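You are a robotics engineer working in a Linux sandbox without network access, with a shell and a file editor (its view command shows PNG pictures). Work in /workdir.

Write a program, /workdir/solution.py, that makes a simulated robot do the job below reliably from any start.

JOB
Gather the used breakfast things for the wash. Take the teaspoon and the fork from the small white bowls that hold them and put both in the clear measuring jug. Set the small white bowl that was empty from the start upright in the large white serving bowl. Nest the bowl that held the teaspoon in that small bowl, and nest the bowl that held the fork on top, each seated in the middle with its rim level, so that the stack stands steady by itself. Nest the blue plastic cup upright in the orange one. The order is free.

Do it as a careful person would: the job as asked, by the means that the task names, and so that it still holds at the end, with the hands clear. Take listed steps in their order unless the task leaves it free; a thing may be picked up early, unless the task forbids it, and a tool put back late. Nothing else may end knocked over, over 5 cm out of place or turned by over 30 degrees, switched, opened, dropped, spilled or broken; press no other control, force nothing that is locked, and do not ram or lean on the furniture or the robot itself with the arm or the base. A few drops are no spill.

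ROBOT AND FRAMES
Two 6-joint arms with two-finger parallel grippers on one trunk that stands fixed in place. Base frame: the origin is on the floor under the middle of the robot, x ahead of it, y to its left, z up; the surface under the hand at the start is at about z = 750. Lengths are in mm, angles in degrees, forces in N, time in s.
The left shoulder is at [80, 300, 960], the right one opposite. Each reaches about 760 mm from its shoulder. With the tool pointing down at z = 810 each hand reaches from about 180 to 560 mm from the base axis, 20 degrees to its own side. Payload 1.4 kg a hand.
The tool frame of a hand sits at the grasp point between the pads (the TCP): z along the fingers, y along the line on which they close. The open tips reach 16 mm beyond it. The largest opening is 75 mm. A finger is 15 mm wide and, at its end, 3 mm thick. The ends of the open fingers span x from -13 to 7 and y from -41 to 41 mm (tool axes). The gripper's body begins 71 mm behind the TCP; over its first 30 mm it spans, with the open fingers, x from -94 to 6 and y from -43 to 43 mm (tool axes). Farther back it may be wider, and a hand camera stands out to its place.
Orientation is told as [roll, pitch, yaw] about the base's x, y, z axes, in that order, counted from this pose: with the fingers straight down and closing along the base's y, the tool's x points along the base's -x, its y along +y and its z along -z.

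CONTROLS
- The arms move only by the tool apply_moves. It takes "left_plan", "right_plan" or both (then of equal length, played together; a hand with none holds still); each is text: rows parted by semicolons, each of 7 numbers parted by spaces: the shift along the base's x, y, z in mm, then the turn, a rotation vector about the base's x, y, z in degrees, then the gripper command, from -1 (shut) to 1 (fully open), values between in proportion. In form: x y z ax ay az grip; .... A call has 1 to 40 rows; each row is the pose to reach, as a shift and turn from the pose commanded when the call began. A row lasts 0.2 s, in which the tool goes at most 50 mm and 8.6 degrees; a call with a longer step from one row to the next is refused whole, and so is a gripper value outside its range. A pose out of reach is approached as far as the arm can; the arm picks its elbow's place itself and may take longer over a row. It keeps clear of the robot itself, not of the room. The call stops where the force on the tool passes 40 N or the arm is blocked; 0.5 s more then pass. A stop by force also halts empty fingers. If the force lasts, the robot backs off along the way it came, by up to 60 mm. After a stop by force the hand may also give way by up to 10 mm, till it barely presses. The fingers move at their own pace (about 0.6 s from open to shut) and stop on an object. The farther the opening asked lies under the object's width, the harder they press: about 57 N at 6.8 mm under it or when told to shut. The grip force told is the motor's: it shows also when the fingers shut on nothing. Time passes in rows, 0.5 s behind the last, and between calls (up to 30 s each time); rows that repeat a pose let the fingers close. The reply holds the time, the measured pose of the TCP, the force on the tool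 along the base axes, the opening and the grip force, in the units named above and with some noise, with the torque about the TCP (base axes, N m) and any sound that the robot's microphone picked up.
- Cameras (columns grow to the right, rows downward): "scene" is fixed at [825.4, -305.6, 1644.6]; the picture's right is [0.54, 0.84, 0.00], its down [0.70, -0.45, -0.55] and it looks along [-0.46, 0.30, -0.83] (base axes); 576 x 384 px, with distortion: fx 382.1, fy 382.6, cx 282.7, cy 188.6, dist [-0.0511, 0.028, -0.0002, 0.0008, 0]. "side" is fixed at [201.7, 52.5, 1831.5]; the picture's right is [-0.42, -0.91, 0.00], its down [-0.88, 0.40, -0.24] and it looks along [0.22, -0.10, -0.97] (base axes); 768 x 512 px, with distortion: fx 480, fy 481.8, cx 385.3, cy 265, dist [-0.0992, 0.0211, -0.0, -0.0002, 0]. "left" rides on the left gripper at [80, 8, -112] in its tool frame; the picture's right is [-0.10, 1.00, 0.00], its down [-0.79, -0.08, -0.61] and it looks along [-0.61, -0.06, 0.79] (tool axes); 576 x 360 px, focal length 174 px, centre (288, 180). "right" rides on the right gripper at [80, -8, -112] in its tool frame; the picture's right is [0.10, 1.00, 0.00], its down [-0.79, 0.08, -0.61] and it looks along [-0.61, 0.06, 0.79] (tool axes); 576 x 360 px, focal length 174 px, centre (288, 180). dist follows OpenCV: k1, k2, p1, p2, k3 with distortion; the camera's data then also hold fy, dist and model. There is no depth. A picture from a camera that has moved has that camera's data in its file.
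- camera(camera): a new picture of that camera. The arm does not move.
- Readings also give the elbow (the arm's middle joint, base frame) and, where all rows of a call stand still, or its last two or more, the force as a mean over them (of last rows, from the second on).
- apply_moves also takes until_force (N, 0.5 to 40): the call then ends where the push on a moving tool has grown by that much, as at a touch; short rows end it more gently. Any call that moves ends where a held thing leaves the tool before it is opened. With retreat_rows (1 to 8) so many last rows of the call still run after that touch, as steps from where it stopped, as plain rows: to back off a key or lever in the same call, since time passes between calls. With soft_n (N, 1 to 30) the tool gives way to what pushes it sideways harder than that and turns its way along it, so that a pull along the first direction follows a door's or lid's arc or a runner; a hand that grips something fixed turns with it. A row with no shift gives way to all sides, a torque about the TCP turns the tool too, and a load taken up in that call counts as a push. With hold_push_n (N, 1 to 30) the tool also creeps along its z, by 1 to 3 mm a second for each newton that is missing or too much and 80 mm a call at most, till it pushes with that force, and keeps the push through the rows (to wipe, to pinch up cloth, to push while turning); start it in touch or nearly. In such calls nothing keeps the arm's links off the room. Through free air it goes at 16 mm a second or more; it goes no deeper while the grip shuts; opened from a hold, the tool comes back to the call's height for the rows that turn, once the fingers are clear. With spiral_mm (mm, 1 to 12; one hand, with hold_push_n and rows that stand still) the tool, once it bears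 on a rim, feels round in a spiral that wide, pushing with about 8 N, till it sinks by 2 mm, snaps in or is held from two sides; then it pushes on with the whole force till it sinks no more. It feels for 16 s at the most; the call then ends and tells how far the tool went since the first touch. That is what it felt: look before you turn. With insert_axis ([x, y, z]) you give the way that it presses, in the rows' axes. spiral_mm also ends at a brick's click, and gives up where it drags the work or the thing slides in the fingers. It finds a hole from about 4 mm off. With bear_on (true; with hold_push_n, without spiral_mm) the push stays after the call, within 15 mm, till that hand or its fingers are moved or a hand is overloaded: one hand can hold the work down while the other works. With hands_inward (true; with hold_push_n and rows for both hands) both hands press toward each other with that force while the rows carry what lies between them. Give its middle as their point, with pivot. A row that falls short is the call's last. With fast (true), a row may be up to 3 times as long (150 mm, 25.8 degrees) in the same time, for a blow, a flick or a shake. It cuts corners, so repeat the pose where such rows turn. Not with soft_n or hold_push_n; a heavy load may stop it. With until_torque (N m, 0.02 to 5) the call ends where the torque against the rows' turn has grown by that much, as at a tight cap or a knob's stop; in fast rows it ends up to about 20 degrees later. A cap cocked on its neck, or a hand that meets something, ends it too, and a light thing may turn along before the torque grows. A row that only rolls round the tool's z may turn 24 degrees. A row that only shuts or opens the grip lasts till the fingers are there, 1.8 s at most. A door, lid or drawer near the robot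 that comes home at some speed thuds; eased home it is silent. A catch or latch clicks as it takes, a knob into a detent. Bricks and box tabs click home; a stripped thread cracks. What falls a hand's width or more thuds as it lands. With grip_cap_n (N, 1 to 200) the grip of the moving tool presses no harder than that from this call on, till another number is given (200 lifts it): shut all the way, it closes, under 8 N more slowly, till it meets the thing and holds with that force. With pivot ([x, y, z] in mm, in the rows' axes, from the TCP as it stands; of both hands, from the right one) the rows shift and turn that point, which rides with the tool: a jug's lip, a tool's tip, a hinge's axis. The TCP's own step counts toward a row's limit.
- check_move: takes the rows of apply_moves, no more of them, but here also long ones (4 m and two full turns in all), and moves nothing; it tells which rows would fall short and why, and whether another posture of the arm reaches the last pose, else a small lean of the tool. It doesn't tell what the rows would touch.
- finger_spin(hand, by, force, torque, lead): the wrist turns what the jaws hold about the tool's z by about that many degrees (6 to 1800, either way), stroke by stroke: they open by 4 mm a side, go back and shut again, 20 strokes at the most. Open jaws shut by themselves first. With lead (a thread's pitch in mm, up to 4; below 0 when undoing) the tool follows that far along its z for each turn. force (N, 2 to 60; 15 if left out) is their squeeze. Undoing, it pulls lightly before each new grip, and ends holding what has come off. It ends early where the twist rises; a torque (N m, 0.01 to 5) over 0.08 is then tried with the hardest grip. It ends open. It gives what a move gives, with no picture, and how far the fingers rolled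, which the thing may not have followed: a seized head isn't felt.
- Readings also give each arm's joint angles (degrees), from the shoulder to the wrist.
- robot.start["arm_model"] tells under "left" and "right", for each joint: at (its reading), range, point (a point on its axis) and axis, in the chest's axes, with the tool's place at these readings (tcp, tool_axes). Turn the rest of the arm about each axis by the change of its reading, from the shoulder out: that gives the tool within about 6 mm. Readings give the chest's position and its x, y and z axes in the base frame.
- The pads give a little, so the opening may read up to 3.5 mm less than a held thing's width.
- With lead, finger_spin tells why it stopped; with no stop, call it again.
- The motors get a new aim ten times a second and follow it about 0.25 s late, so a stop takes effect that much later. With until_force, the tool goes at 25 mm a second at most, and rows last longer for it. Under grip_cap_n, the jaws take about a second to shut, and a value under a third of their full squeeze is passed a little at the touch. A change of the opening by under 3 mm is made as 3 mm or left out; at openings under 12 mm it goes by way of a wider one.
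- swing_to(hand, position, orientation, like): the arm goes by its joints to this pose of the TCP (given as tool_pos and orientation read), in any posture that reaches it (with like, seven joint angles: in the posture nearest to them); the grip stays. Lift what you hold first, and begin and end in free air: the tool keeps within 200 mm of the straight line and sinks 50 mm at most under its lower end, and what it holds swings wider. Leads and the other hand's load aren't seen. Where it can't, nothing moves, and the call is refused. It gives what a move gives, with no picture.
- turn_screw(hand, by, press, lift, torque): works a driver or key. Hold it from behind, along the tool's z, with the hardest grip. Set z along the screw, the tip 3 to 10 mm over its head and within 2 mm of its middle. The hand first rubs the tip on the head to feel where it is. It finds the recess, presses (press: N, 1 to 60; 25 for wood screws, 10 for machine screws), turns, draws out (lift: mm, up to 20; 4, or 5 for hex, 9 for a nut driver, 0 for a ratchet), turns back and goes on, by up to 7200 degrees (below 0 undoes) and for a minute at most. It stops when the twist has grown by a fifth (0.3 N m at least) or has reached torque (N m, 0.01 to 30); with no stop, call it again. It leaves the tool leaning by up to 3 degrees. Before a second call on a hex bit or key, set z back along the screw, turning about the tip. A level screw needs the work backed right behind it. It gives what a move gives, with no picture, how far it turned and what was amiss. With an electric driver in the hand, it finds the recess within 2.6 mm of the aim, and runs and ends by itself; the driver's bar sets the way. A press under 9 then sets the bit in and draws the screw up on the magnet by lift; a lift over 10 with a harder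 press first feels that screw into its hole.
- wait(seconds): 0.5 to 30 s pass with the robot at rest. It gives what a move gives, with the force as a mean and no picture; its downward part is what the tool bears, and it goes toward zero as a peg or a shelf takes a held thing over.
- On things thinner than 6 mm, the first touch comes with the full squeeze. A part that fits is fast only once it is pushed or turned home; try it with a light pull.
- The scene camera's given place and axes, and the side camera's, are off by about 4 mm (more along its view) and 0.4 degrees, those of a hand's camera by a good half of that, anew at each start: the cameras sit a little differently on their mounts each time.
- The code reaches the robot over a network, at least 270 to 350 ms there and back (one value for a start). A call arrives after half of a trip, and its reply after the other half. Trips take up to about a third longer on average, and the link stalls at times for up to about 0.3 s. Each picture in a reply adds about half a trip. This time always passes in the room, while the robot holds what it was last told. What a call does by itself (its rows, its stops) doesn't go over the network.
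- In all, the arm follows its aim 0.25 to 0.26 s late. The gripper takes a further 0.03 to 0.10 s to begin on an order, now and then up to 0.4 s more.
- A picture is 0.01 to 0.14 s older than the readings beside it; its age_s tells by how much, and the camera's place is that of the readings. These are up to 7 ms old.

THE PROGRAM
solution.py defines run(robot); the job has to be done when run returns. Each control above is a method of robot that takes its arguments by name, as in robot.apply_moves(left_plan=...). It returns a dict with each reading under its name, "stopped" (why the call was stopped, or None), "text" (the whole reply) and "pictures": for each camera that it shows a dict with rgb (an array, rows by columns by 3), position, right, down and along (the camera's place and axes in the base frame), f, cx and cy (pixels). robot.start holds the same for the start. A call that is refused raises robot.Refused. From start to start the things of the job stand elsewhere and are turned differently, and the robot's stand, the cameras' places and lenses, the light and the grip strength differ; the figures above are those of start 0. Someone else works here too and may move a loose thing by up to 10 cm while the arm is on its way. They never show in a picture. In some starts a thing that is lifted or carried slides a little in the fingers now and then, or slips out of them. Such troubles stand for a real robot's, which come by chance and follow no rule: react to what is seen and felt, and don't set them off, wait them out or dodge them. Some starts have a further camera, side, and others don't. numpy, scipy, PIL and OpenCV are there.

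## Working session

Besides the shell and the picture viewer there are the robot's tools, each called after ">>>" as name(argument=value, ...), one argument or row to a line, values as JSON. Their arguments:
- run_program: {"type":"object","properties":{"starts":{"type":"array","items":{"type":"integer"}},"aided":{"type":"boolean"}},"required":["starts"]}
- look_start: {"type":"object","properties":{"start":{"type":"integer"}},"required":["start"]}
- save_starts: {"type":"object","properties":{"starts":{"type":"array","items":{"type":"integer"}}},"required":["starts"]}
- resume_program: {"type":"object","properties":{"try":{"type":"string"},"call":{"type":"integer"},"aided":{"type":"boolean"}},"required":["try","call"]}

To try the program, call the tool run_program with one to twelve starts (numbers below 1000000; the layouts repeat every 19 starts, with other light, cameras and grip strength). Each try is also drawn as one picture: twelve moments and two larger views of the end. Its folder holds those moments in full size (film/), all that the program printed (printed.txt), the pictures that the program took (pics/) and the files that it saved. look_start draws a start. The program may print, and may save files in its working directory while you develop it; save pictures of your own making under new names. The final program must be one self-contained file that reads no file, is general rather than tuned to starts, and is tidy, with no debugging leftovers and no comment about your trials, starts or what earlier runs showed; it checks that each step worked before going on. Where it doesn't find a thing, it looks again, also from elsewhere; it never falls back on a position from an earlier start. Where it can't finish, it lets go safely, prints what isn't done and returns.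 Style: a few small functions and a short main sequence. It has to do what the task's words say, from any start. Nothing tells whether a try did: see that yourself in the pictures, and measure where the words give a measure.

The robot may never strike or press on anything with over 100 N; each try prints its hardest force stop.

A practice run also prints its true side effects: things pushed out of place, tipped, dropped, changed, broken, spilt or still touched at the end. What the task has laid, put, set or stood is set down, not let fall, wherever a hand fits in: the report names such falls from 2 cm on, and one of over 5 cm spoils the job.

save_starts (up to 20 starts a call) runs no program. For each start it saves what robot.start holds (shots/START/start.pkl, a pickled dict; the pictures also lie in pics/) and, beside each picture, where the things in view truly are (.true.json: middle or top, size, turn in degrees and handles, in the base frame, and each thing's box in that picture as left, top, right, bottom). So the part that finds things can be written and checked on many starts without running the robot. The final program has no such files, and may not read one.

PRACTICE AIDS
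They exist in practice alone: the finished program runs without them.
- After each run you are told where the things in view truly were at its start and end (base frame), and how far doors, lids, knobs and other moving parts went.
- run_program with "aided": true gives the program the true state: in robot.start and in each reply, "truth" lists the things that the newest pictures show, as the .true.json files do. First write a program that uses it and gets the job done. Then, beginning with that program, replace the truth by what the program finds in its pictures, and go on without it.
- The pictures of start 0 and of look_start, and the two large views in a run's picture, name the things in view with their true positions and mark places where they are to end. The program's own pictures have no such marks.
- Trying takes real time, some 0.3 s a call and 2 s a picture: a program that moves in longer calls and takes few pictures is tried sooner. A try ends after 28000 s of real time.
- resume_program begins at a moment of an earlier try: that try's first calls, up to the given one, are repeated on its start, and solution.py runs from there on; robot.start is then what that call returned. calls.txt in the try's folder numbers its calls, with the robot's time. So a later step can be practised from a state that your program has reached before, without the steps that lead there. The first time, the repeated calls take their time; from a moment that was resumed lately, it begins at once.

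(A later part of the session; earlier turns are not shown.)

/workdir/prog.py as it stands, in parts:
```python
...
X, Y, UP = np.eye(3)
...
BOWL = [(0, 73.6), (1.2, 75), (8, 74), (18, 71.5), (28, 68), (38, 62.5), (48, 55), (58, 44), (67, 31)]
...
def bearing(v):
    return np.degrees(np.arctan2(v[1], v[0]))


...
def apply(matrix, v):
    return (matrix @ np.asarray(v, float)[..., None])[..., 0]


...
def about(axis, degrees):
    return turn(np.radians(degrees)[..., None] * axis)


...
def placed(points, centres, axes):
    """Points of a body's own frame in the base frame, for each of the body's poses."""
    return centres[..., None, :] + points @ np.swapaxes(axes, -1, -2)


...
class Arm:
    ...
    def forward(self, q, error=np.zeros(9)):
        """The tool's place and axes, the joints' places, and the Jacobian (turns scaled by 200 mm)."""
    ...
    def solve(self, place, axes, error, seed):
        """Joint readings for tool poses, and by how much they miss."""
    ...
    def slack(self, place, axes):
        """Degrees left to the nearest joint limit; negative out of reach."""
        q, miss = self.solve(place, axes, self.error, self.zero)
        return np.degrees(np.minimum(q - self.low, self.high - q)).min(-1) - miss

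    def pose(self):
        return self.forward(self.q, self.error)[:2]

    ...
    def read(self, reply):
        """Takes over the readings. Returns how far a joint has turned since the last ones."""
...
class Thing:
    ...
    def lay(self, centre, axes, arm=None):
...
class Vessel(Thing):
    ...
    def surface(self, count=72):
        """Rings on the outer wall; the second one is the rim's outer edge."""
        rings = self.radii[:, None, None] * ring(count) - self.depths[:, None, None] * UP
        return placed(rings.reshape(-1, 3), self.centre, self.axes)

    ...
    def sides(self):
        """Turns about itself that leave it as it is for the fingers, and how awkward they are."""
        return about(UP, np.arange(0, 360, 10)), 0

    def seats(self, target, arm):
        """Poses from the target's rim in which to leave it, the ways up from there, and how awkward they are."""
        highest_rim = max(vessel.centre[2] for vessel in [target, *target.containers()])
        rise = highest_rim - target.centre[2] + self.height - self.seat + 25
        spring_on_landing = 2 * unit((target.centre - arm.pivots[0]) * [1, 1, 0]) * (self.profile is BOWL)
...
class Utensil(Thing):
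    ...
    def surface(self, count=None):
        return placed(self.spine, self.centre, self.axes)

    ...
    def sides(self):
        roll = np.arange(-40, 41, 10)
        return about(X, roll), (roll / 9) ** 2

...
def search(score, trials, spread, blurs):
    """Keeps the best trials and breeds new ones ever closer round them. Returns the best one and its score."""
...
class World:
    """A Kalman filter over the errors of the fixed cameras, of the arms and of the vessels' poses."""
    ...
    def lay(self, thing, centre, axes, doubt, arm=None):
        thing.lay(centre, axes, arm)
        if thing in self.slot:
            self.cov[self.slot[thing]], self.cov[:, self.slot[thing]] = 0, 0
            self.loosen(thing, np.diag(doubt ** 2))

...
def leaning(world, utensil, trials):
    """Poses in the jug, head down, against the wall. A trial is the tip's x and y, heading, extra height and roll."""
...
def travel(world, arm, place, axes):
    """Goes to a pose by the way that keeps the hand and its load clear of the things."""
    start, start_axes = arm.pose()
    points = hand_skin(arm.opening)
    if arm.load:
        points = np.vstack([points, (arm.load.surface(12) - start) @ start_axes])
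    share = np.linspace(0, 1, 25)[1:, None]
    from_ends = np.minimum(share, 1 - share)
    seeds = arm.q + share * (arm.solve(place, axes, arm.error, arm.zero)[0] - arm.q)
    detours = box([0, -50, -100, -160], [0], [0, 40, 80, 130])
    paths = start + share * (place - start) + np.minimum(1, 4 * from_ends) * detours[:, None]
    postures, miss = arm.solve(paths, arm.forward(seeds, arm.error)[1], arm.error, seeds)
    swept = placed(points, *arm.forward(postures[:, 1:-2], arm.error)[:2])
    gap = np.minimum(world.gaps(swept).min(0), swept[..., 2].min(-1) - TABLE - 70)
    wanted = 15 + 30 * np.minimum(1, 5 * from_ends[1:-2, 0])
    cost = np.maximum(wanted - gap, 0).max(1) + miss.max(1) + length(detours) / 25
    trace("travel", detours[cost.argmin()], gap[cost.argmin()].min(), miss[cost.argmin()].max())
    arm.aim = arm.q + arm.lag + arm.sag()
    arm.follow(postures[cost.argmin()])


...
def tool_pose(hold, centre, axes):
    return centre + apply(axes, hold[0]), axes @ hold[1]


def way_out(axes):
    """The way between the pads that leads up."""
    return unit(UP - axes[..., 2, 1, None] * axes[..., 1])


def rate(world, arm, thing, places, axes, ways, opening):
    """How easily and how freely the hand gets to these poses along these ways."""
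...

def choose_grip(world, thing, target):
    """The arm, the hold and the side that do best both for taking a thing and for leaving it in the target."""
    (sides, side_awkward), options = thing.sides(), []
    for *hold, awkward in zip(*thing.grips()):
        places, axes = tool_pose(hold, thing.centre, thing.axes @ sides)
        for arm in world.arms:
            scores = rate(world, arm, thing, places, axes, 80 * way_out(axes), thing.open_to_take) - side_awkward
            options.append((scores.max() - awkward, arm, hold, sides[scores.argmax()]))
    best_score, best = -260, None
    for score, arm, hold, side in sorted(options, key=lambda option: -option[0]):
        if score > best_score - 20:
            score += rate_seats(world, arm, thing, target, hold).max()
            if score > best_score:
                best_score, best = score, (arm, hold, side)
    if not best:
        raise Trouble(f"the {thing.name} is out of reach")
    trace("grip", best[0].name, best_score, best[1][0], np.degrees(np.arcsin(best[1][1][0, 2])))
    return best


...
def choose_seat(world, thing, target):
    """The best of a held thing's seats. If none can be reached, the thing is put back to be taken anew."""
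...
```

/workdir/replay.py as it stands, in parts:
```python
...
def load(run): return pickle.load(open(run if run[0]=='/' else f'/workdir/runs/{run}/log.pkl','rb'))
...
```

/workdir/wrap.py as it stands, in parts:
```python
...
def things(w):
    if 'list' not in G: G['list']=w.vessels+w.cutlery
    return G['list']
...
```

```bash
cd /workdir; cat > an70.py <<'E'
# chosen take sides for the bowls in every layout
import sys,pickle,glob,json,numpy as np,importlib.util,time
spec=importlib.util.spec_from_file_location('P',sys.argv[1]); P=importlib.util.module_from_spec(spec); spec.loader.exec_module(P)
class R: pass
def world(start):
    r=R(); r.start=pickle.load(open(f'shots/{start}/start.pkl','rb')); w=P.World(r); T={}
    for f in glob.glob(f'shots/{start}/pics/*.true.json'):
        d=json.load(open(f))
        for t in (d if isinstance(d,list) else d.get('things',[])):
            if 'centre' in t: T[(t['name'],tuple(t['centre']))]=t
    get=lambda n:sorted([np.array(c,float) for m,c in T if m==n and c[2]>770],key=lambda c:-c[1])
    for v,c in list(zip(w.bowls,get('cereal bowl')))+list(zip([w.serving],get('serving bowl')))+list(zip([w.jug],get('measuring jug')))+list(zip([w.orange,w.blue],get('plastic cup'))):
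        w.lay(v,np.r_[c[:2],750+v.height],np.eye(3),P.ON_TABLE)
    for b,s in zip(w.bowls,(-24,25,25)): b.seat=s
    return w
log=[]
P.trace=lambda *a:log.append(a)
for start in map(int,sys.argv[2:]):
    w=world(start); out=[]
    if any(b.lost for b in w.bowls): print(start,'missing'); continue
    for b,t in zip(w.bowls,[w.serving,*w.bowls]):
        arm,hold,side=P.choose_grip(w,b,t); p,ax=P.tool_pose(hold,b.centre,b.axes@side)
        free=P.rate(w,arm,b,p[None],ax[None],80*P.way_out(ax[None]),b.open_to_take)[0]
        out.append(f"{b.centre[:2].astype(int)} {arm.name[0]} side {P.bearing(p-b.centre):4.0f} lean {log[-1][4]:3.0f} take {free:4.0f} sc {log[-1][2]:4.0f} sl {arm.slack(p[None],ax[None])[0]:3.0f}")
        w.lay(b,t.centre+b.seat*P.UP,np.eye(3),P.ANYHOW); b.inside=t
    print(start,' | '.join(out),flush=True)
E
time python3 an70.py prog.py $(seq 0 18)
```

```text
0 [330 240] l side   61 lean -17 take    9 sc   13 sl  42 | [330  30] l side   71 lean -17 take    9 sc   12 sl  57 | [ 350 -180] l side  121 lean -17 take    9 sc   12 sl  29
1 [480 240] l side  151 lean -15 take    3 sc   -9 sl  37 | [480  30] l side   61 lean -15 take    3 sc   -5 sl  52 | [ 500 -180] l side   91 lean -15 take    3 sc   -5 sl  25
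2 [380 240] l side   61 lean -17 take    9 sc   13 sl  36 | [380  30] l side   51 lean -17 take    9 sc   12 sl  36 | [ 400 -180] l side  101 lean -17 take    9 sc   12 sl  39
3 [380 240] l side   61 lean -17 take    9 sc   13 sl  36 | [380  30] l side   71 lean -17 take    9 sc   12 sl  50 | [ 400 -180] l side  121 lean -17 take    9 sc   12 sl  34
4 [380 240] l side   61 lean -17 take    9 sc   13 sl  36 | [380  30] l side   71 lean -17 take    9 sc   12 sl  50 | [ 400 -180] l side  121 lean -17 take    9 sc   12 sl  34
5 [430 290] l side  101 lean -17 take    9 sc   13 sl  50 | [430  80] l side   61 lean -17 take    9 sc   12 sl  35 | [ 450 -130] l side  101 lean -17 take    9 sc   12 sl  38
6 [380 140] l side   61 lean -17 take    9 sc   13 sl  42 | [380 -70] l side   71 lean -17 take    9 sc   12 sl  47 | [ 400 -280] l side  149 lean -15 take    3 sc   -1 sl  16
7 [380 290] l side  101 lean -17 take    9 sc   13 sl  54 | [380  80] l side   61 lean -17 take    9 sc   12 sl  44 | [ 400 -130] l side  121 lean -17 take    9 sc   12 sl  38
8 [330 140] l side   61 lean -17 take    9 sc   13 sl  48 | [330 -70] l side   51 lean -17 take    9 sc   12 sl  41 | [ 350 -280] l side  111 lean -17 take    9 sc   12 sl  16
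9 [430 290] l side  101 lean -17 take    9 sc   13 sl  50 | [430  80] l side   91 lean -17 take    9 sc   12 sl  55 | [ 450 -130] l side  121 lean -17 take    9 sc   12 sl  42
10 [380 140] l side   61 lean -17 take    9 sc   13 sl  42 | [380 -70] l side   71 lean -17 take    9 sc   12 sl  47 | [ 400 -280] l side  149 lean -15 take    3 sc   -1 sl  16
11 [430 190] l side   71 lean -17 take    9 sc   13 sl  39 | [430 -20] l side   71 lean -17 take    9 sc   12 sl  40 | [ 450 -230] l side  139 lean -16 take    7 sc    7 sl  15
12 [430 190] l side   71 lean -17 take    9 sc   13 sl  39 | [430 -20] l side   71 lean -17 take    9 sc   12 sl  40 | [ 450 -230] l side  111 lean -16 take    7 sc    7 sl  15
13 [330 140] l side   61 lean -17 take    9 sc   13 sl  48 | [330 -70] l side   91 lean -17 take    9 sc   12 sl  62 | [ 350 -280] l side  111 lean -17 take    9 sc   12 sl  16
14 [430 190] l side   71 lean -17 take    9 sc   13 sl  39 | [430 -20] l side   71 lean -17 take    9 sc   12 sl  40 | [ 450 -230] l side  111 lean -16 take    7 sc    7 sl  15
15 [430 290] l side  101 lean -17 take    9 sc   13 sl  50 | [430  80] l side   91 lean -17 take    9 sc   12 sl  55 | [ 450 -130] l side  121 lean -17 take    9 sc   12 sl  42
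16 [430 290] l side  101 lean -17 take    9 sc   13 sl  50 | [430  80] l side   61 lean -17 take    9 sc   12 sl  35 | [ 450 -130] l side  121 lean -17 take    9 sc   12 sl  42
17 [430 190] l side   71 lean -17 take    9 sc   13 sl  39 | [430 -20] l side   71 lean -17 take    9 sc   12 sl  40 | [ 450 -230] l side  111 lean -16 take    7 sc    7 sl  14
18 [430 290] l side  101 lean -17 take    9 sc   13 sl  50 | [430  80] l side   61 lean -17 take    9 sc   12 sl  35 | [ 450 -130] l side  121 lean -17 take    9 sc   12 sl  42
real	0m40.530s
user	0m40.083s
sys	0m0.155s
```

```bash
cd /workdir; python3 - <<'E'
import glob,re,collections
C=collections.Counter(); 
for f in sorted(glob.glob('runs/0[2-4]*/dbg.txt')):
    if int(f[5:8])<26: continue
    L=open(f).read().split('\n'); step=None; n=0
    for i,l in enumerate(L):
        m=re.search(r'STEP (.*)',l)
        if m: step=m.group(1)
        if re.match(r'\d+ seat ',l):
            tr=[]
            for k in L[i+1:i+6]:
                if 'travel' in k: tr.append(k)
                if 'look' in k: break
            if tr: C[(step,re.search(r'\[.*?\]',tr[-1]).group(0))]+=1
for k,v in sorted(C.items()): print(k,v)
E
grep -h "lifted" -B3 runs/036_*/dbg.txt runs/030_*/dbg.txt | grep "look le" | awk '{print}' | cut -c1-80 | head -5
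```

```text
('blue cup', '[ 0.  0. 40.]') 7
('blue cup', '[-100.    0.  130.]') 5
('blue cup', '[-50.   0.  40.]') 20
('blue cup', '[-50.   0.  80.]') 6
('blue cup', '[-50.   0. 130.]') 6
('blue cup', '[0. 0. 0.]') 2
('empty bowl', '[ 0.  0. 40.]') 3
('empty bowl', '[ 0.  0. 80.]') 19
('empty bowl', '[-50.   0.  80.]') 24
('empty bowl', '[-50.   0. 130.]') 1
('empty bowl', '[0. 0. 0.]') 1
('fork', '[ 0.  0. 40.]') 29
('fork', '[ 0.  0. 80.]') 1
('fork', '[-50.   0.  40.]') 11
('fork', '[0. 0. 0.]') 6
("fork's bowl", '[ 0.  0. 40.]') 1
("fork's bowl", '[-100.    0.   80.]') 1
("fork's bowl", '[-100.    0.  130.]') 23
("fork's bowl", '[-160.    0.  130.]') 5
("fork's bowl", '[-50.   0. 130.]') 5
('teaspoon', '[ 0.  0. 40.]') 32
('teaspoon', '[-50.   0.  40.]') 11
('teaspoon', '[0. 0. 0.]') 6
("teaspoon's bowl", '[ 0.  0. 40.]') 4
("teaspoon's bowl", '[ 0.  0. 80.]') 7
("teaspoon's bowl", '[-100.    0.   80.]') 8
("teaspoon's bowl", '[-160.    0.   80.]') 3
("teaspoon's bowl", '[-50.   0.  80.]') 13
("teaspoon's bowl", '[-50.   0. 130.]') 2
("teaspoon's bowl", '[0. 0. 0.]') 2
200    look le [339.3 284.6 852.3] d [-0.2  0.4 -1. ] o 3.5 0.72 h0.85 sc 0.86 h
257    look le [454.8 151.  849.3] d [-0.7 -0.3 -1.1] o 3.8 0.89 h0.89 sc 0.80 h
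315    look le [393.9 -65.1 843.3] d [-0.7 -0.6 -0.6] o 4.5 0.88 h0.94 sc 0.82 h
196    look le [418.9 212.1 854. ] d [ 0.3 -0.4 -0.9] o 3.5 0.82 h0.84 sc 0.84 h
253    look le [298.1 -60.8 847. ] d [-0.6 -0.6 -0.9] o 4.3 0.83 h0.92 sc 0.84 h
```

```bash
cd /workdir; python3 - <<'E'
s=open('prog.py').read()
old='''        """Turns about itself that leave it as it is for the fingers, and how awkward they are."""
        return about(UP, np.arange(0, 360, 10)), 0
'''
new='''        """Turns about itself that leave it as it is for the fingers, and how awkward they are.

        A bowl swings toward the fingers if it slips, so these had better not be on the side of the table's near edge.
        """
        turns = about(UP, np.arange(0, 360, 10))
        return turns, np.interp((self.axes @ turns)[:, 0, 0], [-1, 0.1, 1], [60, 0, 4]) * (self.profile is BOWL)
'''
assert old in s; s=s.replace(old,new)
old='''    postures, miss = arm.solve(paths, arm.forward(seeds, arm.error)[1], arm.error, seeds)
'''
new='''    if arm.load:
        paths[..., 0] = np.maximum(paths[..., 0], min(start[0], place[0]) - 15)
'''+old
assert old in s; s=s.replace(old,new)
s=s.replace('"""Goes to a pose by the way that keeps the hand and its load clear of the things."""','"""Goes to a pose by the way that keeps the hand and its load clear of the things, and the load over the table."""')
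open('prog.py','w').write(s)
E
cat > an71.py <<'E'
import sys
exec(open('an70.py').read().split('for start in map')[0])
def carry(w,b,t):
    arm,hold,side=P.choose_grip(w,b,t); sc=log[-1][2]; lean=log[-1][4]; p,ax=P.tool_pose(hold,b.centre,b.axes@side); sd=P.bearing(p-b.centre); x0=b.centre[0]
    arm.q=arm.aim=arm.solve(p+85*P.UP,ax,arm.error,arm.zero)[0]; arm.opening=4; p,ax=arm.pose()
    w.lay(b,p-ax@hold[1].T@hold[0],ax@hold[1].T,P.ANYHOW,arm)
    off,sa,way=P.choose_seat(w,b,t); g=P.tool_pose(b.hold(),t.centre+off+way,sa); got=[]
    arm.follow=lambda post,pace=1:got.append(post)
    P.travel(w,arm,*g); tr=log[-1]; pl,axs=arm.forward(got[0])[:2]; cen=pl-P.apply(axs@hold[1].T,hold[0])
    gaps=w.gaps(P.placed((b.surface(24)-p)@ax,pl,axs)).min(0)
    s=f"{arm.name[0]} {sd:4.0f}>{P.bearing(g[0]-t.centre):4.0f} sc{sc:4.0f} {tr[1][[0,2]].astype(int)} gap{tr[2]:3.0f}/{gaps[2:-2].min():3.0f} m{tr[3]:.0f} dx{cen[:,0].min()-x0:4.0f} z{cen[:,2].max()-750-b.height:4.0f}"
    w.lay(b,t.centre+b.seat*P.UP,np.eye(3),P.ANYHOW); b.inside=t; return s
for start in map(int,sys.argv[2:]):
    w=world(start)
    for u,h in zip(w.cutlery,(200,215)):
        c,a=P.leaning(w,u,np.array([[*(w.jug.centre[:2]+[-20,-15]),h,0,0]],float)); u.lay(c[0],a[0]); u.inside=w.jug
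    print(start,' | '.join(carry(w,b,t) for b,t in zip([*w.bowls,w.blue],[w.serving,*w.bowls[:2],w.orange])),flush=True)
E
(python3 an71.py prog_v16.py $(seq 0 18) > /tmp/a.txt &  python3 an71.py prog.py $(seq 0 18) > /tmp/b.txt; wait); cat /tmp/a.txt; echo; cat /tmp/b.txt
```

```text
0 l   61> 112 sc  13 [ 0 80] gap 34/ 39 m0 dx   9 z 193 | l   71> 112 sc  12 [-50  80] gap 32/ 37 m0 dx   1 z 194 | l  121> 122 sc  12 [-100   80] gap 32/ 36 m0 dx -50 z 193 | r -154>-154 sc  19 [-50  80] gap 15/ 30 m0 dx-126 z 195
1 l  151> 152 sc  -9 [ 0 80] gap 35/ 39 m0 dx   9 z 194 | l   61> 152 sc  -5 [-50  80] gap 44/ 47 m0 dx   1 z 191 | l   91> 152 sc  -5 [-100   40] gap 32/ 35 m0 dx -47 z 155 | r -111>-111 sc -30 [-50 130] gap 31/ 31 m0 dx -71 z 245
2 l   61> 132 sc  13 [-50  80] gap 42/ 48 m0 dx   0 z 191 | l   51> 132 sc  12 [-50  40] gap 31/ 39 m0 dx   0 z 153 | l  101> 132 sc  12 [-100   80] gap 42/ 45 m0 dx -50 z 195 | r -135>-115 sc  10 [-50  80] gap 34/ 33 m0 dx -36 z 195
3 l   61> 132 sc  13 [-50  80] gap 42/ 48 m0 dx   0 z 191 | l   71> 132 sc  12 [-50  80] gap 32/ 36 m0 dx   1 z 194 | l  121> 132 sc  12 [-100   80] gap 32/ 36 m0 dx -50 z 194 | r -145>-115 sc   3 [-50  40] gap 31/ 35 m0 dx -18 z 155
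4 l   61> 132 sc  13 [-50  80] gap 42/ 48 m0 dx   0 z 191 | l   71> 132 sc  12 [-50  80] gap 32/ 36 m0 dx   1 z 194 | l  121> 132 sc  12 [-100   80] gap 32/ 36 m0 dx -50 z 194 | r   84> 114 sc  -4 [ 0 80] gap 45/ 45 m0 dx   4 z 195
5 l  101> 161 sc  13 [ 0 80] gap 33/ 37 m0 dx  10 z 191 | l   61> 161 sc  12 [-50  80] gap 43/ 47 m0 dx   1 z 190 | l  101> 161 sc  12 [-100   40] gap 32/ 35 m0 dx -46 z 155 | r -111>-101 sc -31 [-50 130] gap 31/ 31 m0 dx -19 z 245
6 l   61> 131 sc  13 [ 0 80] gap 34/ 38 m0 dx   9 z 191 | l   71> 131 sc  12 [-50  80] gap 32/ 36 m0 dx   1 z 194 | l  149> 169 sc  -1 [-100   80] gap 32/ 36 m0 dx -50 z 194 | r   64> 114 sc  -4 [-50  40] gap 31/ 35 m0 dx -42 z 155
7 l  101> 132 sc  13 [ 0 80] gap 34/ 39 m0 dx   9 z 193 | l   61> 132 sc  12 [-50  80] gap 30/ 37 m0 dx   1 z 193 | l  121> 132 sc  12 [-100   80] gap 32/ 36 m0 dx -50 z 194 | r   44> 114 sc  -4 [-50  40] gap 31/ 33 m0 dx -23 z 153
8 l   61> 112 sc  13 [ 0 80] gap 34/ 39 m0 dx   9 z 193 | l   51> 112 sc  12 [-50  40] gap 31/ 40 m0 dx   0 z 154 | l  111> 112 sc  12 [-160   80] gap 29/ 44 m0 dx-111 z 193 | r   55> 125 sc  15 [-50  80] gap 41/ 41 m0 dx -20 z 194
9 l  101> 161 sc  13 [ 0 80] gap 33/ 37 m0 dx  10 z 191 | l   91> 161 sc  12 [-160   40] gap 29/ 34 m0 dx-101 z 153 | l  121> 161 sc  12 [-100   80] gap 42/ 42 m0 dx -48 z 195 | r -111>-101 sc -30 [-50  40] gap 32/ 35 m0 dx -15 z 155
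10 l   61> 131 sc  13 [ 0 80] gap 34/ 38 m0 dx   9 z 191 | l   71> 131 sc  12 [-100   80] gap 27/ 36 m0 dx -45 z 194 | l  149> 169 sc  -1 [-100   80] gap 45/ 45 m0 dx -50 z 194 | r   64>  94 sc  -4 [-50  40] gap 31/ 35 m0 dx -17 z 155
11 l   71> 151 sc  13 [-50  80] gap 42/ 47 m0 dx   1 z 190 | l   71> 151 sc  12 [-50  80] gap 31/ 34 m0 dx   1 z 192 | l  139> 169 sc   7 [-100   80] gap 33/ 36 m0 dx -50 z 195 | r -135>-125 sc  11 [ 0 40] gap 32/ 34 m0 dx   3 z 155
12 l   71> 151 sc  13 [-50  80] gap 42/ 47 m0 dx   1 z 190 | l   71> 151 sc  12 [-50  40] gap 31/ 39 m0 dx   1 z 152 | l  111> 132 sc   7 [-50  80] gap 37/ 37 m0 dx  -1 z 195 | r  134> 134 sc -13 [-50 130] gap 31/ 31 m0 dx-146 z 245
13 l   61> 112 sc  13 [ 0 80] gap 34/ 39 m0 dx   9 z 193 | l   91> 112 sc  12 [-160   40] gap 31/ 35 m0 dx-105 z 154 | l  111> 112 sc  12 [-50 130] gap 41/ 42 m0 dx  -1 z 243 | r  114> 114 sc  19 [-50  80] gap 45/ 45 m0 dx-112 z 195
14 l   71> 151 sc  13 [-50  80] gap 42/ 47 m0 dx   1 z 190 | l   71> 151 sc  12 [-100   40] gap 31/ 34 m0 dx -43 z 152 | l  111> 132 sc   7 [-100   80] gap 34/ 35 m0 dx -51 z 195 | r -111>-101 sc -31 [-50 130] gap 36/ 35 m0 dx -26 z 245
15 l  101> 161 sc  13 [ 0 80] gap 33/ 37 m0 dx  10 z 191 | l   91> 161 sc  12 [-160  130] gap 30/ 48 m0 dx-101 z 243 | l  121> 161 sc  12 [-50 130] gap 37/ 40 m0 dx   0 z 245 | r -135>-115 sc   2 [-100   40] gap 32/ 35 m0 dx -99 z 155
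16 l  101> 161 sc  13 [ 0 80] gap 33/ 37 m0 dx  10 z 191 | l   61> 161 sc  12 [-50  80] gap 28/ 33 m0 dx   1 z 190 | l  121> 161 sc  12 [-100   80] gap 32/ 35 m0 dx -48 z 195 | r -111>-101 sc -30 [-50  80] gap 35/ 35 m0 dx -59 z 195
17 l   71> 151 sc  13 [-50  80] gap 42/ 47 m0 dx   1 z 190 | l   71> 151 sc  12 [-50  40] gap 31/ 39 m0 dx   1 z 152 | l  111> 132 sc   7 [-50  80] gap 38/ 38 m0 dx  -1 z 195 | r -111>-111 sc -30 [ 0 80] gap 38/ 38 m0 dx   4 z 195
18 l  101> 161 sc  13 [ 0 80] gap 33/ 37 m0 dx  10 z 191 | l   61> 161 sc  12 [-50  80] gap 28/ 33 m0 dx   1 z 190 | l  121> 161 sc  12 [-100   80] gap 32/ 35 m0 dx -48 z 195 | r -125>-125 sc  11 [-50  80] gap 27/ 27 m0 dx -96 z 195

0 l  -81>-122 sc  13 [-50  80] gap 41/ 48 m0 dx   1 z 192 | l   81> 112 sc  12 [-50  80] gap 32/ 38 m0 dx   1 z 194 | l   91>  93 sc  -1 [-50 130] gap 27/ 37 m0 dx  -1 z 243 | r -154>-154 sc  19 [-50  80] gap 15/ 30 m0 dx-116 z 195
1 l   81> 152 sc -10 [-50  80] gap 42/ 46 m0 dx   1 z 189 | l   81> 152 sc  -6 [ 0 80] gap 44/ 54 m0 dx  10 z 193 | l   81> 152 sc  -8 [-50 130] gap 27/ 39 m0 dx   1 z 244 | r -111>-111 sc -30 [-50  80] gap 19/ 19 m0 dx -43 z 195
2 l  -81>-142 sc  13 [-50  80] gap 41/ 47 m0 dx   1 z 191 | l   81> 132 sc  12 [-50  40] gap 31/ 40 m0 dx   1 z 154 | l   81> 112 sc   4 [-50 130] gap 36/ 40 m0 dx  -0 z 245 | r -135>-115 sc  10 [-50  80] gap 34/ 33 m0 dx -20 z 195
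3 l  -81>-142 sc  13 [-50  80] gap 41/ 47 m0 dx   1 z 191 | l   81> 132 sc  12 [-50  80] gap 31/ 37 m0 dx   1 z 194 | l   91> 112 sc  -1 [-50 130] gap 27/ 37 m0 dx  -0 z 244 | r -145>-115 sc   3 [-50  40] gap 31/ 35 m0 dx -18 z 155
4 l  -81>-142 sc  13 [-50  80] gap 41/ 47 m0 dx   1 z 191 | l   81> 132 sc  12 [-50  80] gap 31/ 37 m0 dx   1 z 194 | l   91> 112 sc  -1 [-50 130] gap 27/ 37 m0 dx  -0 z 244 | r   84> 114 sc  -4 [ 0 80] gap 45/ 45 m0 dx   4 z 195
5 l  -81>-161 sc  13 [-50  80] gap 40/ 46 m0 dx   1 z 189 | l   81> 161 sc  12 [ 0 80] gap 44/ 56 m0 dx  10 z 192 | l   81> 142 sc   7 [-50  80] gap 31/ 34 m0 dx   0 z 195 | r -111>-101 sc -31 [-50 130] gap 31/ 31 m0 dx -16 z 245
6 l   81> 131 sc  13 [ 0 80] gap 34/ 39 m0 dx   9 z 193 | l   81> 131 sc  12 [-50  80] gap 31/ 37 m0 dx   1 z 194 | l   91>  93 sc  -6 [-50 130] gap 27/ 37 m0 dx  -1 z 244 | r   64> 114 sc  -4 [-50  80] gap 45/ 47 m0 dx -13 z 195
7 l  -81>-132 sc  13 [-50  80] gap 41/ 48 m0 dx   1 z 192 | l   81> 132 sc  12 [-50  80] gap 31/ 37 m0 dx   1 z 194 | l   91> 122 sc  -1 [-50 130] gap 27/ 37 m0 dx  -0 z 245 | r   44> 114 sc  -4 [-50  40] gap 31/ 33 m0 dx -12 z 153
8 l   81> 112 sc  13 [ 0 80] gap 35/ 39 m0 dx   9 z 194 | l   81> 112 sc  12 [-50  40] gap 32/ 40 m0 dx   1 z 154 | l   91>  93 sc  -1 [-100  130] gap 25/ 30 m0 dx -15 z 244 | r   55> 125 sc  15 [-50  80] gap 41/ 41 m0 dx -10 z 194
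9 l  -81>-161 sc  13 [-50  80] gap 40/ 46 m0 dx   1 z 189 | l   81> 161 sc  12 [-100  130] gap 21/ 29 m0 dx  -7 z 242 | l   91> 142 sc  -4 [-50 130] gap 38/ 40 m0 dx   0 z 245 | r -111>-101 sc -30 [-50  40] gap 32/ 35 m0 dx -15 z 155
10 l   81> 131 sc  13 [ 0 80] gap 34/ 39 m0 dx   9 z 193 | l   81> 131 sc  12 [-100  130] gap 28/ 40 m0 dx -10 z 244 | l   91>  93 sc  -6 [-50 130] gap 42/ 42 m0 dx  -1 z 244 | r   64>  94 sc  -4 [-50  40] gap 31/ 35 m0 dx -12 z 155
11 l   81> 151 sc  13 [-50  80] gap 41/ 47 m0 dx   1 z 190 | l   81> 151 sc  12 [-50  80] gap 29/ 34 m0 dx   1 z 193 | l   81> 113 sc  -4 [-50 130] gap 29/ 37 m0 dx  -0 z 245 | r -135>-125 sc  11 [ 0 40] gap 32/ 34 m0 dx   3 z 155
12 l   81> 151 sc  13 [-50  80] gap 41/ 47 m0 dx   1 z 190 | l   81> 151 sc  12 [-50  40] gap 31/ 39 m0 dx   1 z 153 | l   81> 113 sc  -1 [-50  80] gap 37/ 37 m0 dx  -0 z 195 | r  134> 134 sc -13 [-50 130] gap 31/ 31 m0 dx-143 z 245
13 l   81> 112 sc  13 [ 0 80] gap 35/ 39 m0 dx   9 z 194 | l   81> 112 sc  12 [-100  130] gap 27/ 38 m0 dx -12 z 244 | l   91>  93 sc  -1 [-50 130] gap 43/ 42 m0 dx  -1 z 244 | r  114> 114 sc  19 [-50  80] gap 45/ 45 m0 dx -98 z 195
14 l   81> 151 sc  13 [-50  80] gap 41/ 47 m0 dx   1 z 190 | l   81> 151 sc  12 [-50  80] gap 25/ 32 m0 dx   1 z 193 | l   91> 113 sc  -6 [-50 130] gap 27/ 36 m0 dx  -0 z 245 | r -111>-101 sc -31 [-50 130] gap 36/ 35 m0 dx -17 z 245
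15 l  -81>-161 sc  13 [-50  80] gap 40/ 46 m0 dx   1 z 189 | l   81> 161 sc  12 [-100  130] gap 15/ 28 m0 dx  -7 z 242 | l   91> 123 sc  -6 [-50 130] gap 36/ 40 m0 dx  -0 z 245 | r -135>-115 sc   2 [-50  80] gap 30/ 30 m5 dx -25 z 194
16 l  -81>-161 sc  13 [-50  80] gap 40/ 46 m0 dx   1 z 189 | l   81> 161 sc  12 [-50  80] gap 28/ 33 m0 dx   2 z 192 | l   91> 142 sc  -1 [-50 130] gap 27/ 37 m0 dx   0 z 245 | r -111>-101 sc -30 [-50  80] gap 36/ 36 m0 dx -26 z 195
17 l   81> 151 sc  13 [-50  80] gap 41/ 47 m0 dx   1 z 190 | l   81> 151 sc  12 [-50  40] gap 31/ 39 m0 dx   1 z 153 | l   81> 113 sc  -1 [-50  80] gap 38/ 38 m0 dx  -0 z 195 | r -111>-111 sc -30 [ 0 80] gap 38/ 38 m0 dx   4 z 195
18 l  -81>-161 sc  13 [-50  80] gap 40/ 46 m0 dx   1 z 189 | l   81> 161 sc  12 [-50  80] gap 28/ 33 m0 dx   2 z 192 | l   91> 142 sc  -1 [-50 130] gap 27/ 37 m0 dx   0 z 245 | r -125>-125 sc  11 [-50  80] gap 27/ 27 m0 dx -77 z 195
```

```bash
cd /workdir; cp prog_v16.py prog.py; python3 - <<'E'
s=open('prog.py').read()
old='''def choose_grip(world, thing, target):
    """The arm, the hold and the side that do best both for taking a thing and for leaving it in the target."""
    (sides, side_awkward), options = thing.sides(), []
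'''
new='''def lack_of_room(world, bowl, sides):
    """How unsafe it is to hold a bowl on these sides: should it slip, it swings that way and needs free table there."""
    ways = apply(bowl.axes @ sides, X)
    gaps = world.gaps((bowl.centre + 150 * ways)[:, None]).min(0)
    return np.interp(ways[:, 0], [-1, -0.5, 0.1], [60, 4, 0]) + np.interp(gaps, [15, 70], [15, 0])


def choose_grip(world, thing, target):
    """The arm, the hold and the side that do best both for taking a thing and for leaving it in the target."""
    (sides, side_awkward), options = thing.sides(), []
    if thing in world.bowls and not thing.inside:
        side_awkward += lack_of_room(world, thing, sides)
'''
assert old in s; s=s.replace(old,new)
open('prog.py','w').write(s)
E
sed -i 's/sc{sc:4.0f} {tr/sc{sc:4.0f} L{np.degrees(np.arcsin(abs(hold[1][1,2]))):.0f} {tr/' an71.py; sed -i 's/\[\*w.bowls,w.blue\]/w.bowls/' an71.py
(python3 an71.py prog_v16.py $(seq 0 18) > /tmp/a.txt &  python3 an71.py prog.py $(seq 0 18) > /tmp/b.txt; wait); cut -c1-200 /tmp/a.txt | awk -F'|' '{print substr($1,1,28),"|",substr($2,1,26),"|",substr($3,1,26)}'; echo; cat /tmp/b.txt
```

```text
0 l   61> 112 sc  13 L10 [ 0 |  l   71> 112 sc  12 L10 [- |  l  121> 122 sc  12 L10 [-
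1 l  151> 152 sc  -9 L30 [ 0 |  l   61> 152 sc  -5 L30 [- |  l   91> 152 sc  -5 L30 [-
2 l   61> 132 sc  13 L10 [-5 |  l   51> 132 sc  12 L10 [- |  l  101> 132 sc  12 L10 [-
3 l   61> 132 sc  13 L10 [-5 |  l   71> 132 sc  12 L10 [- |  l  121> 132 sc  12 L10 [-
4 l   61> 132 sc  13 L10 [-5 |  l   71> 132 sc  12 L10 [- |  l  121> 132 sc  12 L10 [-
5 l  101> 161 sc  13 L10 [ 0 |  l   61> 161 sc  12 L10 [- |  l  101> 161 sc  12 L10 [-
6 l   61> 131 sc  13 L10 [ 0 |  l   71> 131 sc  12 L10 [- |  l  149> 169 sc  -1 L30 [-
7 l  101> 132 sc  13 L10 [ 0 |  l   61> 132 sc  12 L10 [- |  l  121> 132 sc  12 L10 [-
8 l   61> 112 sc  13 L10 [ 0 |  l   51> 112 sc  12 L10 [- |  l  111> 112 sc  12 L10 [-
9 l  101> 161 sc  13 L10 [ 0 |  l   91> 161 sc  12 L10 [- |  l  121> 161 sc  12 L10 [-
10 l   61> 131 sc  13 L10 [  |  l   71> 131 sc  12 L10 [- |  l  149> 169 sc  -1 L30 [-
11 l   71> 151 sc  13 L10 [- |  l   71> 151 sc  12 L10 [- |  l  139> 169 sc   7 L20 [-
12 l   71> 151 sc  13 L10 [- |  l   71> 151 sc  12 L10 [- |  l  111> 132 sc   7 L20 [-
13 l   61> 112 sc  13 L10 [  |  l   91> 112 sc  12 L10 [- |  l  111> 112 sc  12 L10 [-
14 l   71> 151 sc  13 L10 [- |  l   71> 151 sc  12 L10 [- |  l  111> 132 sc   7 L20 [-
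15 l  101> 161 sc  13 L10 [  |  l   91> 161 sc  12 L10 [- |  l  121> 161 sc  12 L10 [-
16 l  101> 161 sc  13 L10 [  |  l   61> 161 sc  12 L10 [- |  l  121> 161 sc  12 L10 [-
17 l   71> 151 sc  13 L10 [- |  l   71> 151 sc  12 L10 [- |  l  111> 132 sc   7 L20 [-
18 l  101> 161 sc  13 L10 [  |  l   61> 161 sc  12 L10 [- |  l  121> 161 sc  12 L10 [-

0 l   61> 112 sc  13 L10 [ 0 80] gap 34/ 39 m0 dx   9 z 193 | l   81> 112 sc  12 L10 [-50  80] gap 32/ 38 m0 dx   1 z 194 | l  111> 112 sc   9 L10 [-100   80] gap 34/ 36 m0 dx -51 z 193
1 l   61> 152 sc  -9 L30 [-50  80] gap 42/ 45 m0 dx   0 z 186 | l   81> 152 sc  -5 L30 [ 0 80] gap 44/ 54 m0 dx  10 z 193 | l   91> 152 sc  -6 L30 [-100   40] gap 32/ 35 m0 dx -47 z 155
2 l   61> 132 sc  13 L10 [-50  80] gap 42/ 48 m0 dx   0 z 191 | l   81> 132 sc  12 L10 [-50  40] gap 31/ 40 m0 dx   1 z 154 | l  101> 132 sc  11 L10 [-100   80] gap 42/ 45 m0 dx -50 z 195
3 l   61> 132 sc  13 L10 [-50  80] gap 42/ 48 m0 dx   0 z 191 | l   81> 132 sc  12 L10 [-50  80] gap 31/ 37 m0 dx   1 z 194 | l  111> 132 sc   9 L10 [-100   80] gap 33/ 35 m0 dx -50 z 194
4 l   61> 132 sc  13 L10 [-50  80] gap 42/ 48 m0 dx   0 z 191 | l   81> 132 sc  12 L10 [-50  80] gap 31/ 37 m0 dx   1 z 194 | l  111> 132 sc   9 L10 [-100   80] gap 33/ 35 m0 dx -50 z 194
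5 l   81> 161 sc  13 L10 [-50  80] gap 41/ 46 m0 dx   1 z 189 | l   81> 161 sc  12 L10 [ 0 80] gap 44/ 56 m0 dx  10 z 192 | l  101> 161 sc  11 L10 [-100   40] gap 32/ 35 m0 dx -46 z 155
6 l   61> 131 sc  13 L10 [ 0 80] gap 34/ 38 m0 dx   9 z 191 | l   81> 131 sc  12 L10 [-50  80] gap 31/ 37 m0 dx   1 z 194 | l   91>  93 sc  -4 L30 [-100   80] gap 32/ 36 m0 dx -51 z 194
7 l   71> 132 sc  13 L10 [-50  80] gap 43/ 48 m0 dx   1 z 191 | l   81> 132 sc  12 L10 [-50  80] gap 31/ 37 m0 dx   1 z 194 | l  111> 132 sc   9 L10 [-100   80] gap 33/ 35 m0 dx -50 z 194
8 l   61> 112 sc  13 L10 [ 0 80] gap 34/ 39 m0 dx   9 z 193 | l   81> 112 sc  12 L10 [-50  40] gap 32/ 40 m0 dx   1 z 154 | l  111> 112 sc   9 L10 [-160   80] gap 29/ 44 m0 dx-111 z 193
9 l   81> 161 sc  13 L10 [-50  80] gap 41/ 46 m0 dx   1 z 189 | l   81> 161 sc  12 L10 [-160   40] gap 28/ 34 m0 dx-100 z 152 | l  111> 161 sc   9 L10 [-100   80] gap 43/ 42 m0 dx -47 z 195
10 l   61> 131 sc  13 L10 [ 0 80] gap 34/ 38 m0 dx   9 z 191 | l   81> 131 sc  12 L10 [-100   80] gap 28/ 36 m0 dx -44 z 194 | l  101> 103 sc  -5 L30 [-50 130] gap 40/ 41 m0 dx  -1 z 244
11 l   71> 151 sc  13 L10 [-50  80] gap 42/ 47 m0 dx   1 z 190 | l   81> 151 sc  12 L10 [-50  80] gap 29/ 34 m0 dx   1 z 193 | l  111> 132 sc   4 L20 [-100   80] gap 33/ 36 m0 dx -51 z 195
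12 l   71> 151 sc  13 L10 [-50  80] gap 42/ 47 m0 dx   1 z 190 | l   81> 151 sc  12 L10 [-50  40] gap 31/ 39 m0 dx   1 z 153 | l  111> 132 sc   4 L20 [-50  80] gap 37/ 37 m0 dx  -1 z 195
13 l   61> 112 sc  13 L10 [ 0 80] gap 34/ 39 m0 dx   9 z 193 | l   81> 112 sc  12 L10 [-160   40] gap 31/ 35 m0 dx-105 z 154 | l  111> 112 sc   9 L10 [-50 130] gap 41/ 42 m0 dx  -1 z 243
14 l   71> 151 sc  13 L10 [-50  80] gap 42/ 47 m0 dx   1 z 190 | l   81> 151 sc  12 L10 [-100   40] gap 31/ 35 m0 dx -42 z 153 | l  111> 132 sc   4 L20 [-100   80] gap 34/ 35 m0 dx -51 z 195
15 l   81> 161 sc  13 L10 [-50  80] gap 41/ 46 m0 dx   1 z 189 | l   81> 161 sc  12 L10 [-160  130] gap 29/ 48 m0 dx-100 z 242 | l  121> 161 sc   8 L10 [-50 130] gap 37/ 40 m0 dx   0 z 245
16 l   81> 161 sc  13 L10 [-50  80] gap 41/ 46 m0 dx   1 z 189 | l   81> 161 sc  12 L10 [-100   40] gap 30/ 34 m0 dx -40 z 152 | l  111> 161 sc   9 L10 [-100   80] gap 32/ 35 m0 dx -47 z 195
17 l   71> 151 sc  13 L10 [-50  80] gap 42/ 47 m0 dx   1 z 190 | l   81> 151 sc  12 L10 [-50  40] gap 31/ 39 m0 dx   1 z 153 | l  111> 132 sc   4 L20 [-50  80] gap 38/ 38 m0 dx  -1 z 195
18 l   81> 161 sc  13 L10 [-50  80] gap 41/ 46 m0 dx   1 z 189 | l   81> 161 sc  12 L10 [-100   40] gap 30/ 34 m0 dx -40 z 152 | l  111> 161 sc   9 L10 [-100   80] gap 32/ 35 m0 dx -47 z 195
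```

```bash
cd /workdir; python3 build.py; cp prog.py prog_v17.py; diff solution_v16.py solution.py
```

```text
1389 lines, longest 120
1172a1173,1179
> def lack_of_room(world, bowl, sides):
>     """How unsafe it is to hold a bowl on these sides: should it slip, it swings that way and needs free table there."""
>     ways = apply(bowl.axes @ sides, X)
>     gaps = world.gaps((bowl.centre + 150 * ways)[:, None]).min(0)
>     return np.interp(ways[:, 0], [-1, -0.5, 0.1], [60, 4, 0]) + np.interp(gaps, [15, 70], [15, 0])
> 
> 
1175a1183,1184
>     if thing in world.bowls and not thing.inside:
>         side_awkward += lack_of_room(world, thing, sides)
```

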